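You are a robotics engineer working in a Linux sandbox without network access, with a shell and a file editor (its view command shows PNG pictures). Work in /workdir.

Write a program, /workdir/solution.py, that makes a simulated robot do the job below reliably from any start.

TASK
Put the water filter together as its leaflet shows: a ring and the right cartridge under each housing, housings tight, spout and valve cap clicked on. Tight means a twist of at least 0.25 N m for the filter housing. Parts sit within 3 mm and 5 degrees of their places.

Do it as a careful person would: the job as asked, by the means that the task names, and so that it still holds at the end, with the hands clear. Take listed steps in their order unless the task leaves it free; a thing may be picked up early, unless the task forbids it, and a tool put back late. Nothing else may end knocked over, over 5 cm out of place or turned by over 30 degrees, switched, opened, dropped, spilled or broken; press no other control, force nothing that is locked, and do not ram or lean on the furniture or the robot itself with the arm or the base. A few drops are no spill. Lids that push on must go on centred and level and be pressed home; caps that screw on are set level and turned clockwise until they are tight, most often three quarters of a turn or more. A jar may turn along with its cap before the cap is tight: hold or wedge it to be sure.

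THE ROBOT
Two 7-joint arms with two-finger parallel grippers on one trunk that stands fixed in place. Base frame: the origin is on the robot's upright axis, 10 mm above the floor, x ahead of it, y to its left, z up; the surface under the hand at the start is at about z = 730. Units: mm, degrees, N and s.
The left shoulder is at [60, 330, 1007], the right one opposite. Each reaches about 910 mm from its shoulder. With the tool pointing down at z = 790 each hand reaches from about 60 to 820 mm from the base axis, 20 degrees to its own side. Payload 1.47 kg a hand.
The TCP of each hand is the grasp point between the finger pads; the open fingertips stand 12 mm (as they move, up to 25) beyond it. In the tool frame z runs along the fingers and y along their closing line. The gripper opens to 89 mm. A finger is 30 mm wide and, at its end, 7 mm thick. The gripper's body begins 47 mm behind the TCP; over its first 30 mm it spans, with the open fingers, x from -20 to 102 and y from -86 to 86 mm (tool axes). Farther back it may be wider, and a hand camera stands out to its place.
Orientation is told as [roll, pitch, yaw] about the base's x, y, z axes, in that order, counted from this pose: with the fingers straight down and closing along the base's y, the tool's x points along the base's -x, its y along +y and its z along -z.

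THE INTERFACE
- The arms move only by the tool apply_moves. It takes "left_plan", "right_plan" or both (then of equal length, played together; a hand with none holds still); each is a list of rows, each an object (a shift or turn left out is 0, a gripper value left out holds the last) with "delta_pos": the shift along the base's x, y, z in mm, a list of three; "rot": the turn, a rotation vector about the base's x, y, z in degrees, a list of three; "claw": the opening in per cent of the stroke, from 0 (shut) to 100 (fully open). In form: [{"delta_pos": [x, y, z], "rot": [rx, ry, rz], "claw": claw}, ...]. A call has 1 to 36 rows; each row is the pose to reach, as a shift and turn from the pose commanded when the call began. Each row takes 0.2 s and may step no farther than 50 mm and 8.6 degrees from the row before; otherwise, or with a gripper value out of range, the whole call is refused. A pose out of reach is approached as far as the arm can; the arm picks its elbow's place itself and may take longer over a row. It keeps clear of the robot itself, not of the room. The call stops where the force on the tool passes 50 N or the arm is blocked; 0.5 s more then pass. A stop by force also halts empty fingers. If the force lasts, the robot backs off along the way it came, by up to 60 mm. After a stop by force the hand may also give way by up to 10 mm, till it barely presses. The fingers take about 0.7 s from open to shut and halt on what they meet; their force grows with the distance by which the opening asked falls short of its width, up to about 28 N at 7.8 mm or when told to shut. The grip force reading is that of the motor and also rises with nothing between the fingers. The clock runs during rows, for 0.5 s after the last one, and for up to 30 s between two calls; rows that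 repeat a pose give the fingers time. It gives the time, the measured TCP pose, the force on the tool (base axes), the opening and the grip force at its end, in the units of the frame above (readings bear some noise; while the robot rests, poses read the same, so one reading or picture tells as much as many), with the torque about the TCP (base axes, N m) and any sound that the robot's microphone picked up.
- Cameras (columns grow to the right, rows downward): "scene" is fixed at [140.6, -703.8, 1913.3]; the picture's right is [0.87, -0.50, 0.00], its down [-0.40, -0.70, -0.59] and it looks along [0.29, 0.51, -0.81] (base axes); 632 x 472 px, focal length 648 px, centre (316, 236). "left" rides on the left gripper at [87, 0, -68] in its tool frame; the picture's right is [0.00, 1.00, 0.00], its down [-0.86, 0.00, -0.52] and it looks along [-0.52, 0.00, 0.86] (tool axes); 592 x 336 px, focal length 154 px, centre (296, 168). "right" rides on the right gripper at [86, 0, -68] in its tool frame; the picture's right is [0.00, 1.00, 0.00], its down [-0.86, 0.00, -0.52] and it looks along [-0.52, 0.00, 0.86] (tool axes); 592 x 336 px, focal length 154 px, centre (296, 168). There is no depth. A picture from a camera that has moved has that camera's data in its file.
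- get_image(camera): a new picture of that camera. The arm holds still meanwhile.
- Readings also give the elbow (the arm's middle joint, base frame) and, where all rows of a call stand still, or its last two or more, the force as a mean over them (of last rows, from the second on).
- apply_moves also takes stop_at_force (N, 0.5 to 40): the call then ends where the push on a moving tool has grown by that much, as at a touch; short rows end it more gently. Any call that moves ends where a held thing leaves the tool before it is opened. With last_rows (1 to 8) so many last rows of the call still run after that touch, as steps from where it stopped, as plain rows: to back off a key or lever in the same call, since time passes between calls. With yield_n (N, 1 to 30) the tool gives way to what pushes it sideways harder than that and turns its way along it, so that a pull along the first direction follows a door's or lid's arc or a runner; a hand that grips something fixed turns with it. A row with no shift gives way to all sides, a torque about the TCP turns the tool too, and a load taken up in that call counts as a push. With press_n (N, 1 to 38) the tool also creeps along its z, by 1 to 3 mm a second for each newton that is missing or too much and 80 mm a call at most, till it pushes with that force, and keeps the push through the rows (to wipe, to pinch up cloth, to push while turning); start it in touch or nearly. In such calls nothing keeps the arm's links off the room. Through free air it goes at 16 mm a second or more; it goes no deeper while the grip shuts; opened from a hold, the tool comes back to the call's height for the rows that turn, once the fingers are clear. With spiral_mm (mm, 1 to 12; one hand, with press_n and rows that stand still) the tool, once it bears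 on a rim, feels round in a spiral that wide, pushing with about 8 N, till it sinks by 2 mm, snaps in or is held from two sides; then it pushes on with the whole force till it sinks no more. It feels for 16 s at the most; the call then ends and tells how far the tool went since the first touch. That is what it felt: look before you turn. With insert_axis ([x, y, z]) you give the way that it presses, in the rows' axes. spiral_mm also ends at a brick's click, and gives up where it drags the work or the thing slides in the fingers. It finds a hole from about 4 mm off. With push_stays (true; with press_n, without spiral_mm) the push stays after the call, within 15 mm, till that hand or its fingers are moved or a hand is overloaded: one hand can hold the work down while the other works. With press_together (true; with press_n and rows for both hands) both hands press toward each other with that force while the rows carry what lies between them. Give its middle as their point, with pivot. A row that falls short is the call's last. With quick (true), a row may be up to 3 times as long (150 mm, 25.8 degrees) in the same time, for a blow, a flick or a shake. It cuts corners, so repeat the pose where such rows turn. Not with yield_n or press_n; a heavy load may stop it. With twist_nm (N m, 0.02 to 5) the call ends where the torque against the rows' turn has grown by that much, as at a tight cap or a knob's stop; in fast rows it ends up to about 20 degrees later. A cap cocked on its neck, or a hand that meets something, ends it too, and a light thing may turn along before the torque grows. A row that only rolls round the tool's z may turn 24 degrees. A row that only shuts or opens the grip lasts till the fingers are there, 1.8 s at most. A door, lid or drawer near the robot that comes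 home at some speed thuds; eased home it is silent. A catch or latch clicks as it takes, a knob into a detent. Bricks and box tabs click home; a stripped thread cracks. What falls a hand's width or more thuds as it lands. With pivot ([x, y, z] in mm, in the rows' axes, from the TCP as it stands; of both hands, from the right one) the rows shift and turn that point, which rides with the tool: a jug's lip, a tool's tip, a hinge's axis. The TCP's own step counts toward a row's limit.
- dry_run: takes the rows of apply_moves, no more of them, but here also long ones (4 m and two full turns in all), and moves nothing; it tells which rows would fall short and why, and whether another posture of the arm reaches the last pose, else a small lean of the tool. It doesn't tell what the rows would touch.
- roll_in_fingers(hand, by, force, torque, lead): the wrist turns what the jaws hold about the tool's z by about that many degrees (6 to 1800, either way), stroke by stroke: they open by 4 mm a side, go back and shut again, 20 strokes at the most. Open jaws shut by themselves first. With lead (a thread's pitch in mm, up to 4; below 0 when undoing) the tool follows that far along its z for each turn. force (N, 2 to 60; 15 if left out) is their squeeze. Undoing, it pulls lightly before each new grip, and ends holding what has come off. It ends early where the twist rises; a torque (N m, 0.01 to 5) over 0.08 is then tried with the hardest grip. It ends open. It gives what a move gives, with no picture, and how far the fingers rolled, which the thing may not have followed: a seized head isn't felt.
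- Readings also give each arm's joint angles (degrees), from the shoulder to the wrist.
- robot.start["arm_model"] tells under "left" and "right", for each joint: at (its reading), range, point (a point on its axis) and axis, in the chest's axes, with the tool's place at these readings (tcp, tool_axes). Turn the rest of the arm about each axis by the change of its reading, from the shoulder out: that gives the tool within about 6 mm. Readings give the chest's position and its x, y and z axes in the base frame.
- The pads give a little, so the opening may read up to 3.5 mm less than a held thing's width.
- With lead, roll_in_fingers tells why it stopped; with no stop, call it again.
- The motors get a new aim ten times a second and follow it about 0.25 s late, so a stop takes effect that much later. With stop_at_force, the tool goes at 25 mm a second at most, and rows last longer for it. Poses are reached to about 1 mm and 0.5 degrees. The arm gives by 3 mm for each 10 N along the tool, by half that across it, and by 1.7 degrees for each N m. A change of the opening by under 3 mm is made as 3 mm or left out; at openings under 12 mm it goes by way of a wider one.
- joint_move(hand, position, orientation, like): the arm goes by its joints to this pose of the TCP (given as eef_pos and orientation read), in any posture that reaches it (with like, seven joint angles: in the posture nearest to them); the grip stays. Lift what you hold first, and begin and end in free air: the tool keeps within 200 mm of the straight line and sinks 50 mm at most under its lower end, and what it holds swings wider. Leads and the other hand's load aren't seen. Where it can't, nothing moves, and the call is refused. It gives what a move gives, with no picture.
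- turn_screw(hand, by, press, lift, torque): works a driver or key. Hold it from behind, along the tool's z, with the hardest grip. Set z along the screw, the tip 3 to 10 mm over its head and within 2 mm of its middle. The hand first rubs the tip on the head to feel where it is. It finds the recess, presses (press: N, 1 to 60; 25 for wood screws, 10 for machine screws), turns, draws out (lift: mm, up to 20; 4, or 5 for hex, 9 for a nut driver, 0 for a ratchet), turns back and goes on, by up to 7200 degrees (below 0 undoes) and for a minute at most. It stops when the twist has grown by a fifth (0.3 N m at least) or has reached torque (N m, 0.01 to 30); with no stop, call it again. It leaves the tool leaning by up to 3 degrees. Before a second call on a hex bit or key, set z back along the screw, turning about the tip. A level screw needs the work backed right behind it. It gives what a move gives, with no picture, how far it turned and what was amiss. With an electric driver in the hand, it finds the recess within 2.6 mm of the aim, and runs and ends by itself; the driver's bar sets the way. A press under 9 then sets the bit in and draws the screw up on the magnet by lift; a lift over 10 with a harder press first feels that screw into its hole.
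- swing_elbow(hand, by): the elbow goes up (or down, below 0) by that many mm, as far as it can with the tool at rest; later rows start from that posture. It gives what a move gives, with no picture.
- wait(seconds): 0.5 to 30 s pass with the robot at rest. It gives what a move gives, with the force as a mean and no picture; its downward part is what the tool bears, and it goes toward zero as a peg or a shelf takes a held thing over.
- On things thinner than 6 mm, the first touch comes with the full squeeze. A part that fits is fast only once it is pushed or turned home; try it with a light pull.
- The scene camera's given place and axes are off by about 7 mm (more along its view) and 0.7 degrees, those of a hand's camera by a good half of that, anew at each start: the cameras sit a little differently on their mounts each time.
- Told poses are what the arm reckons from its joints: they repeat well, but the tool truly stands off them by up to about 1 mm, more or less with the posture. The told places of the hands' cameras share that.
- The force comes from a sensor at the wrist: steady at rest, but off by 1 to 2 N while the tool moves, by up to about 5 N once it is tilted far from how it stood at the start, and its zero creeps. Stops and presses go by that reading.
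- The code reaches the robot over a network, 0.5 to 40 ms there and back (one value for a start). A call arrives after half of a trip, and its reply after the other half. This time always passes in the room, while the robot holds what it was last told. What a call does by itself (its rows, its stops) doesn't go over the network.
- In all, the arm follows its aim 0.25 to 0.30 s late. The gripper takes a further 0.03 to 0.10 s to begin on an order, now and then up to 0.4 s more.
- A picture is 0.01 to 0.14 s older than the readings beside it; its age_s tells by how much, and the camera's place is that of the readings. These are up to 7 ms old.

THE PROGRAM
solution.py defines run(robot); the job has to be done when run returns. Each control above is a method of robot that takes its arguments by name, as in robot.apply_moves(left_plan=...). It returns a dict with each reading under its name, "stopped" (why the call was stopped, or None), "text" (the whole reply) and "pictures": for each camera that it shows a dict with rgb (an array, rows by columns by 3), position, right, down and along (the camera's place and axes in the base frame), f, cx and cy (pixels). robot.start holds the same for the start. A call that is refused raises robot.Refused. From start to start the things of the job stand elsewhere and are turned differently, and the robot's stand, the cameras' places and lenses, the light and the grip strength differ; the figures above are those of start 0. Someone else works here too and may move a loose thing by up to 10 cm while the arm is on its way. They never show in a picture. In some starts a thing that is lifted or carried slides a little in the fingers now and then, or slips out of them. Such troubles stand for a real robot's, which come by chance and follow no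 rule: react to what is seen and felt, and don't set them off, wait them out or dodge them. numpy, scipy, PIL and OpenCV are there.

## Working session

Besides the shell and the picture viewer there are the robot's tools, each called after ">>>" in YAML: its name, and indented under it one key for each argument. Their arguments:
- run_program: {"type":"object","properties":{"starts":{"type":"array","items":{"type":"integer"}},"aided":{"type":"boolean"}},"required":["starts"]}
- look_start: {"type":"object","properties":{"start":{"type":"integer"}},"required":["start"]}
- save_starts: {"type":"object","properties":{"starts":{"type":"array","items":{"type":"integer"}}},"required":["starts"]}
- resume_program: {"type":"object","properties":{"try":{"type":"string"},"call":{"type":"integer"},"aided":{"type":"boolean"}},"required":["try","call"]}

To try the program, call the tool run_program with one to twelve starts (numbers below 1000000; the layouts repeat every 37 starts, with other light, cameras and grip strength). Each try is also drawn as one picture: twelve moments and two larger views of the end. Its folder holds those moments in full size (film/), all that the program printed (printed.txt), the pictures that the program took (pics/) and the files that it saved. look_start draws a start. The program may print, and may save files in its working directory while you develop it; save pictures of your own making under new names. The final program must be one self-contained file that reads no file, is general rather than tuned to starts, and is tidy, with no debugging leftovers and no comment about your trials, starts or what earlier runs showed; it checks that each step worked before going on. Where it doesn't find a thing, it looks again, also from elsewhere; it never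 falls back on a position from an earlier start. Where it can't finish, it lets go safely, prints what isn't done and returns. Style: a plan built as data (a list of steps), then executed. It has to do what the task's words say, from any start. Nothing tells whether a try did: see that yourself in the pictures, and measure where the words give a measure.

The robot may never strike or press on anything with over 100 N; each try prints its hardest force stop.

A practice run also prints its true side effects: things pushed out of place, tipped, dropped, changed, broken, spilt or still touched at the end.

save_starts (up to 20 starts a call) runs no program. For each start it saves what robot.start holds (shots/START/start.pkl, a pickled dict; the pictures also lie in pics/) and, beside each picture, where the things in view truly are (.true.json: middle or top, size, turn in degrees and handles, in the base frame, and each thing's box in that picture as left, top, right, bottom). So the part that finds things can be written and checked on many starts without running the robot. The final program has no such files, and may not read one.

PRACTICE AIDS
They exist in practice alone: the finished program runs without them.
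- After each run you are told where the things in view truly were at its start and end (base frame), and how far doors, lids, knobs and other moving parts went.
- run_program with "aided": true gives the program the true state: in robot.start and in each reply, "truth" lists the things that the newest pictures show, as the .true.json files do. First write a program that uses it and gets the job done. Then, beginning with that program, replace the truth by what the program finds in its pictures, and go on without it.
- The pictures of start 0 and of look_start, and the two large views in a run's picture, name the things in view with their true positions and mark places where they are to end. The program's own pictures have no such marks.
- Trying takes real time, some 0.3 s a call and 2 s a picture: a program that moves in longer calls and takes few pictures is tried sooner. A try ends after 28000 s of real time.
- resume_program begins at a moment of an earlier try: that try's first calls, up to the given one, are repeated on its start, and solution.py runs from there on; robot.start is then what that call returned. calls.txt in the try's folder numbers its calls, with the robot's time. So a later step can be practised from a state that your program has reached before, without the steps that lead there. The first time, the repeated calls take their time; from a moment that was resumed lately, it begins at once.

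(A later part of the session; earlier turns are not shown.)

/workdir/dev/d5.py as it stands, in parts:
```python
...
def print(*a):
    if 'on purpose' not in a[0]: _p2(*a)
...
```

```bash
cd /workdir && python - <<'E'
from PIL import Image
import glob
ims=[Image.open(sorted(glob.glob(f'runs/039_start{s}/pics/*.png'))[-1]).convert('RGB').resize((1184,672),Image.LANCZOS) for s in (164,170)]
m=Image.new('RGB',(1184,1344))
for i,im in enumerate(ims): m.paste(im,(0,672*i))
m.save('v/final_caps.png')
import numpy as np
# end truth: base xyz yaw; cotton, carbon, ceramic; housings; spout xyz yaw; cap
D={160:((588,-115,776,71),[(550,-228,826),(577,-147,826),(604,-67,826)],[(550,-228,832),(577,-147,832),(604,-67,832)],(617,55,858,72),(655,4,792)),
161:((557,-12,776,-152),[(662,44,826),(587,4,826),(513,-36,826)],[(663,44,832),(587,4,832),(512,-35,832)],(419,-114,859,-152),(427,-51,793)),
162:((500,-117,760,173),[(617,-131,810),(533,-121,810),(449,-111,810)],[(618,-131,816),(533,-121,816),(449,-111,816)],(328,-123,843,174),(369,-76,777)),
163:((527,9,766,-46),[(444,95,816),(503,33,816),(562,-29,816)],[(445,95,822),(503,33,822),(562,-28,822)],(663,-96,848,-46),(600,-106,783)),
164:((565,-57,763,95),[(576,-175,813),(569,-91,813),(561,-6,813)],[(576,-176,819),(568,-91,819),(561,-6,819)],(525,110,846,95),None),
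165:((560,128,769,-26),[(454,180,819),(530,143,819),(606,105,819)],[(454,181,825),(530,143,825),(606,105,825)],(724,76,852,-26),(669,45,786)),
166:((631,7,775,-31),[(530,69,825),(603,25,825),(675,-20,825)],[(530,70,831),(602,25,831),(675,-19,831)],(790,-60,857,-32),(732,-85,792)),
167:((443,-141,774,-120),[(503,-38,824),(459,-112,824),(417,-185,824)],[(502,-38,830),(460,-112,830),(417,-185,830)],(379,-301,856,-121),(353,-244,791)),
168:((612,-102,770,41),[(522,-180,820),(587,-125,820),(651,-69,820)],[(522,-180,826),(586,-125,826),(651,-69,826)],(724,29,852,41),(730,-34,786)),
169:((478,-138,777,50),[(402,-229,827),(457,-164,827),(511,-99,827)],[(401,-229,833),(456,-164,833),(511,-99,833)],(568,9,859,50),(584,-52,794)),
170:((442,-112,772,118),[(498,-217,822),(458,-142,822),(417,-68,822)],[(499,-217,828),(458,-142,828),(417,-67,828)],(337,25,854,119),None),
171:((541,-206,761,-162),[(653,-169,811),(573,-196,811),(492,-222,811)],[(654,-169,817),(573,-196,817),(492,-222,817)],(387,-284,843,-161),(405,-223,777))}
for s,(b,c,h,sp,cap) in D.items():
    a=np.radians(b[3]);R=np.array([[np.cos(a),np.sin(a),0],[-np.sin(a),np.cos(a),0],[0,0,1]])
    f=lambda p: None if p is None else np.round(R@(np.array(p[:3])-b[:3])).astype(int).tolist()
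    print(s,[f(p) for p in c],[f(p) for p in h],f(sp),sp[3]-b[3],f(cap))
E
```

```text
160 [[-119, -1, 50], [-34, 0, 50], [51, 0, 50]] [[-119, -1, 56], [-34, 0, 56], [51, 0, 56]] [170, 28, 82] 1 [134, -25, 16]
161 [[-119, 0, 50], [-34, 0, 50], [50, 1, 50]] [[-120, 0, 56], [-34, 0, 56], [51, -1, 56]] [170, 25, 83] 0 [133, -27, 17]
162 [[-118, 0, 50], [-33, 0, 50], [51, 0, 50]] [[-119, 0, 56], [-33, 0, 56], [51, 0, 56]] [170, 27, 83] 1 [135, -25, 17]
163 [[-120, 0, 50], [-34, -1, 50], [52, -1, 50]] [[-119, 1, 56], [-34, -1, 56], [51, -1, 56]] [170, 25, 82] 0 [133, -27, 17]
164 [[-119, -1, 50], [-34, -1, 50], [51, 0, 50]] [[-120, -1, 56], [-34, 0, 56], [51, 0, 56]] [170, 25, 83] 0 None
165 [[-118, 0, 50], [-34, 0, 50], [51, -1, 50]] [[-119, 1, 56], [-34, 0, 56], [51, -1, 56]] [170, 25, 83] 0 [134, -27, 17]
166 [[-119, 1, 50], [-33, 1, 50], [52, 0, 50]] [[-119, 2, 56], [-34, 0, 56], [51, 0, 56]] [171, 24, 82] -1 [134, -27, 17]
167 [[-119, 0, 50], [-33, -1, 50], [51, -1, 50]] [[-119, 0, 56], [-34, 0, 56], [51, -1, 56]] [171, 25, 82] -1 [134, -26, 17]
168 [[-119, 0, 50], [-34, -1, 50], [51, -1, 50]] [[-119, 0, 56], [-35, 0, 56], [51, -1, 56]] [170, 25, 82] 0 [134, -26, 16]
169 [[-119, 0, 50], [-33, -1, 50], [51, 0, 50]] [[-119, 0, 56], [-34, 0, 56], [51, 0, 56]] [170, 26, 82] 0 [134, -26, 17]
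170 [[-119, 0, 50], [-34, 0, 50], [51, 1, 50]] [[-119, -1, 56], [-34, 0, 56], [51, 1, 56]] [170, 28, 82] 1 None
171 [[-118, -1, 50], [-34, 0, 50], [52, 0, 50]] [[-119, 0, 56], [-34, 0, 56], [52, 0, 56]] [171, 27, 82] 1 [135, -26, 16]
```

View /workdir/v/final_caps.png

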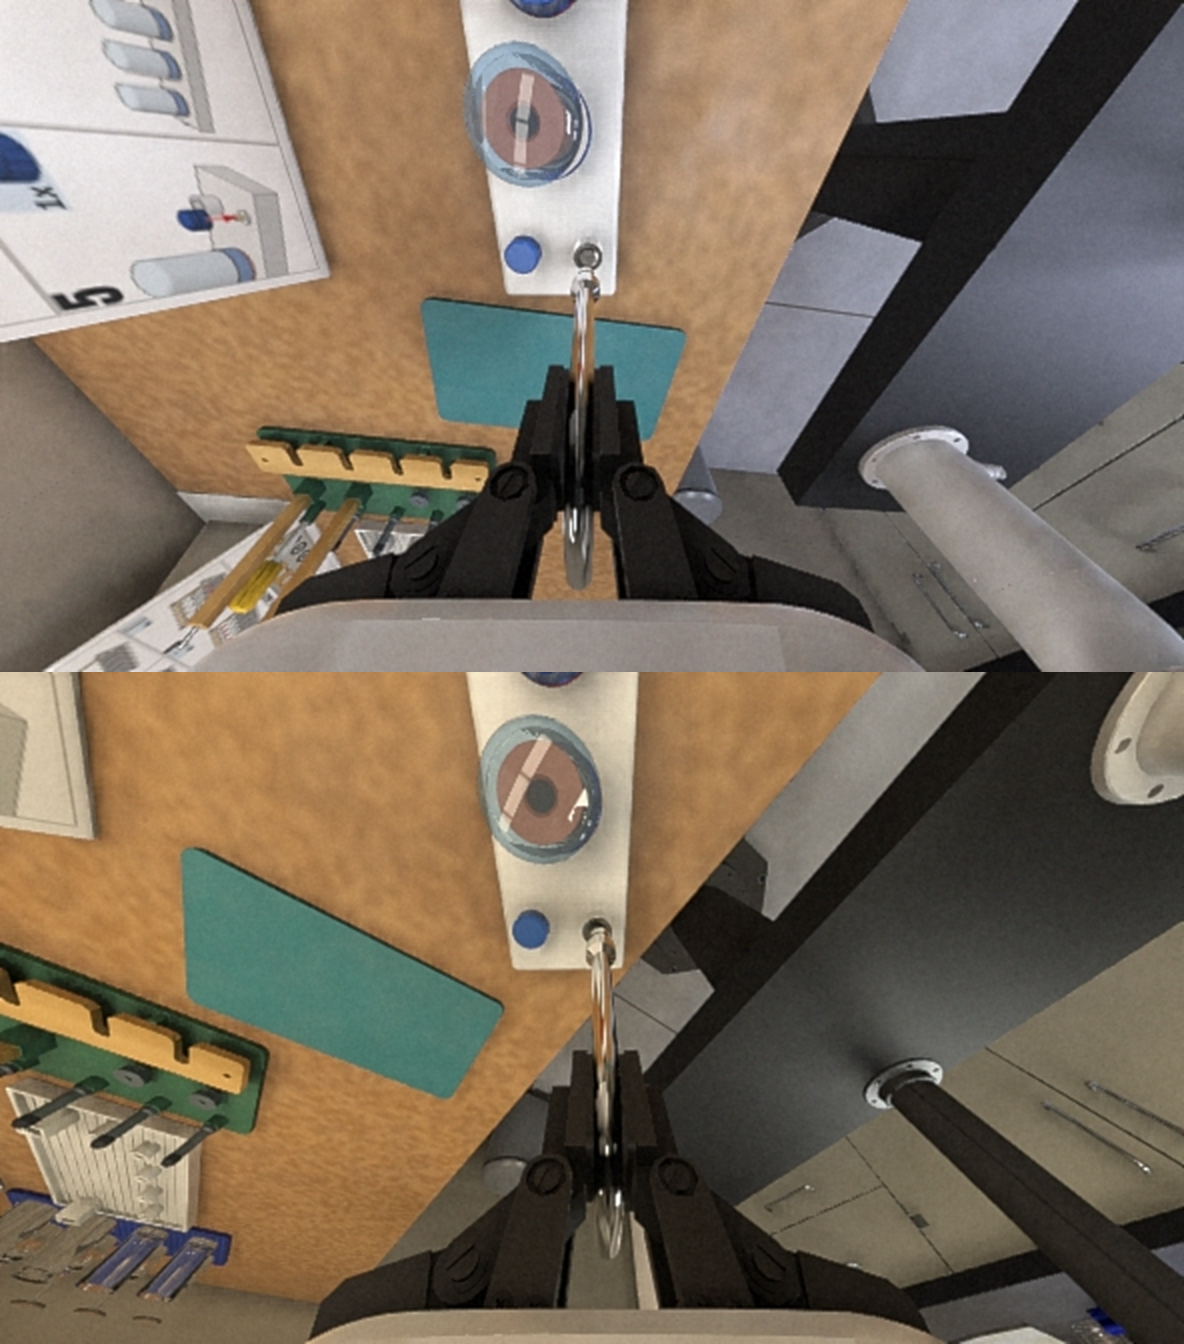

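```bash
cd /workdir && cmp solution.py runs/039_start171/solution.py && echo same && tail -8 solution.py
```

```text
same

def run(robot):
    job, steps = Job(robot), list(PLAN)
    while steps and job.do(steps[0]):
        print("done:", steps.pop(0).title)
    job.withdraw()
    if steps:
        print("not done:", "; ".join(step.title for step in steps))
```

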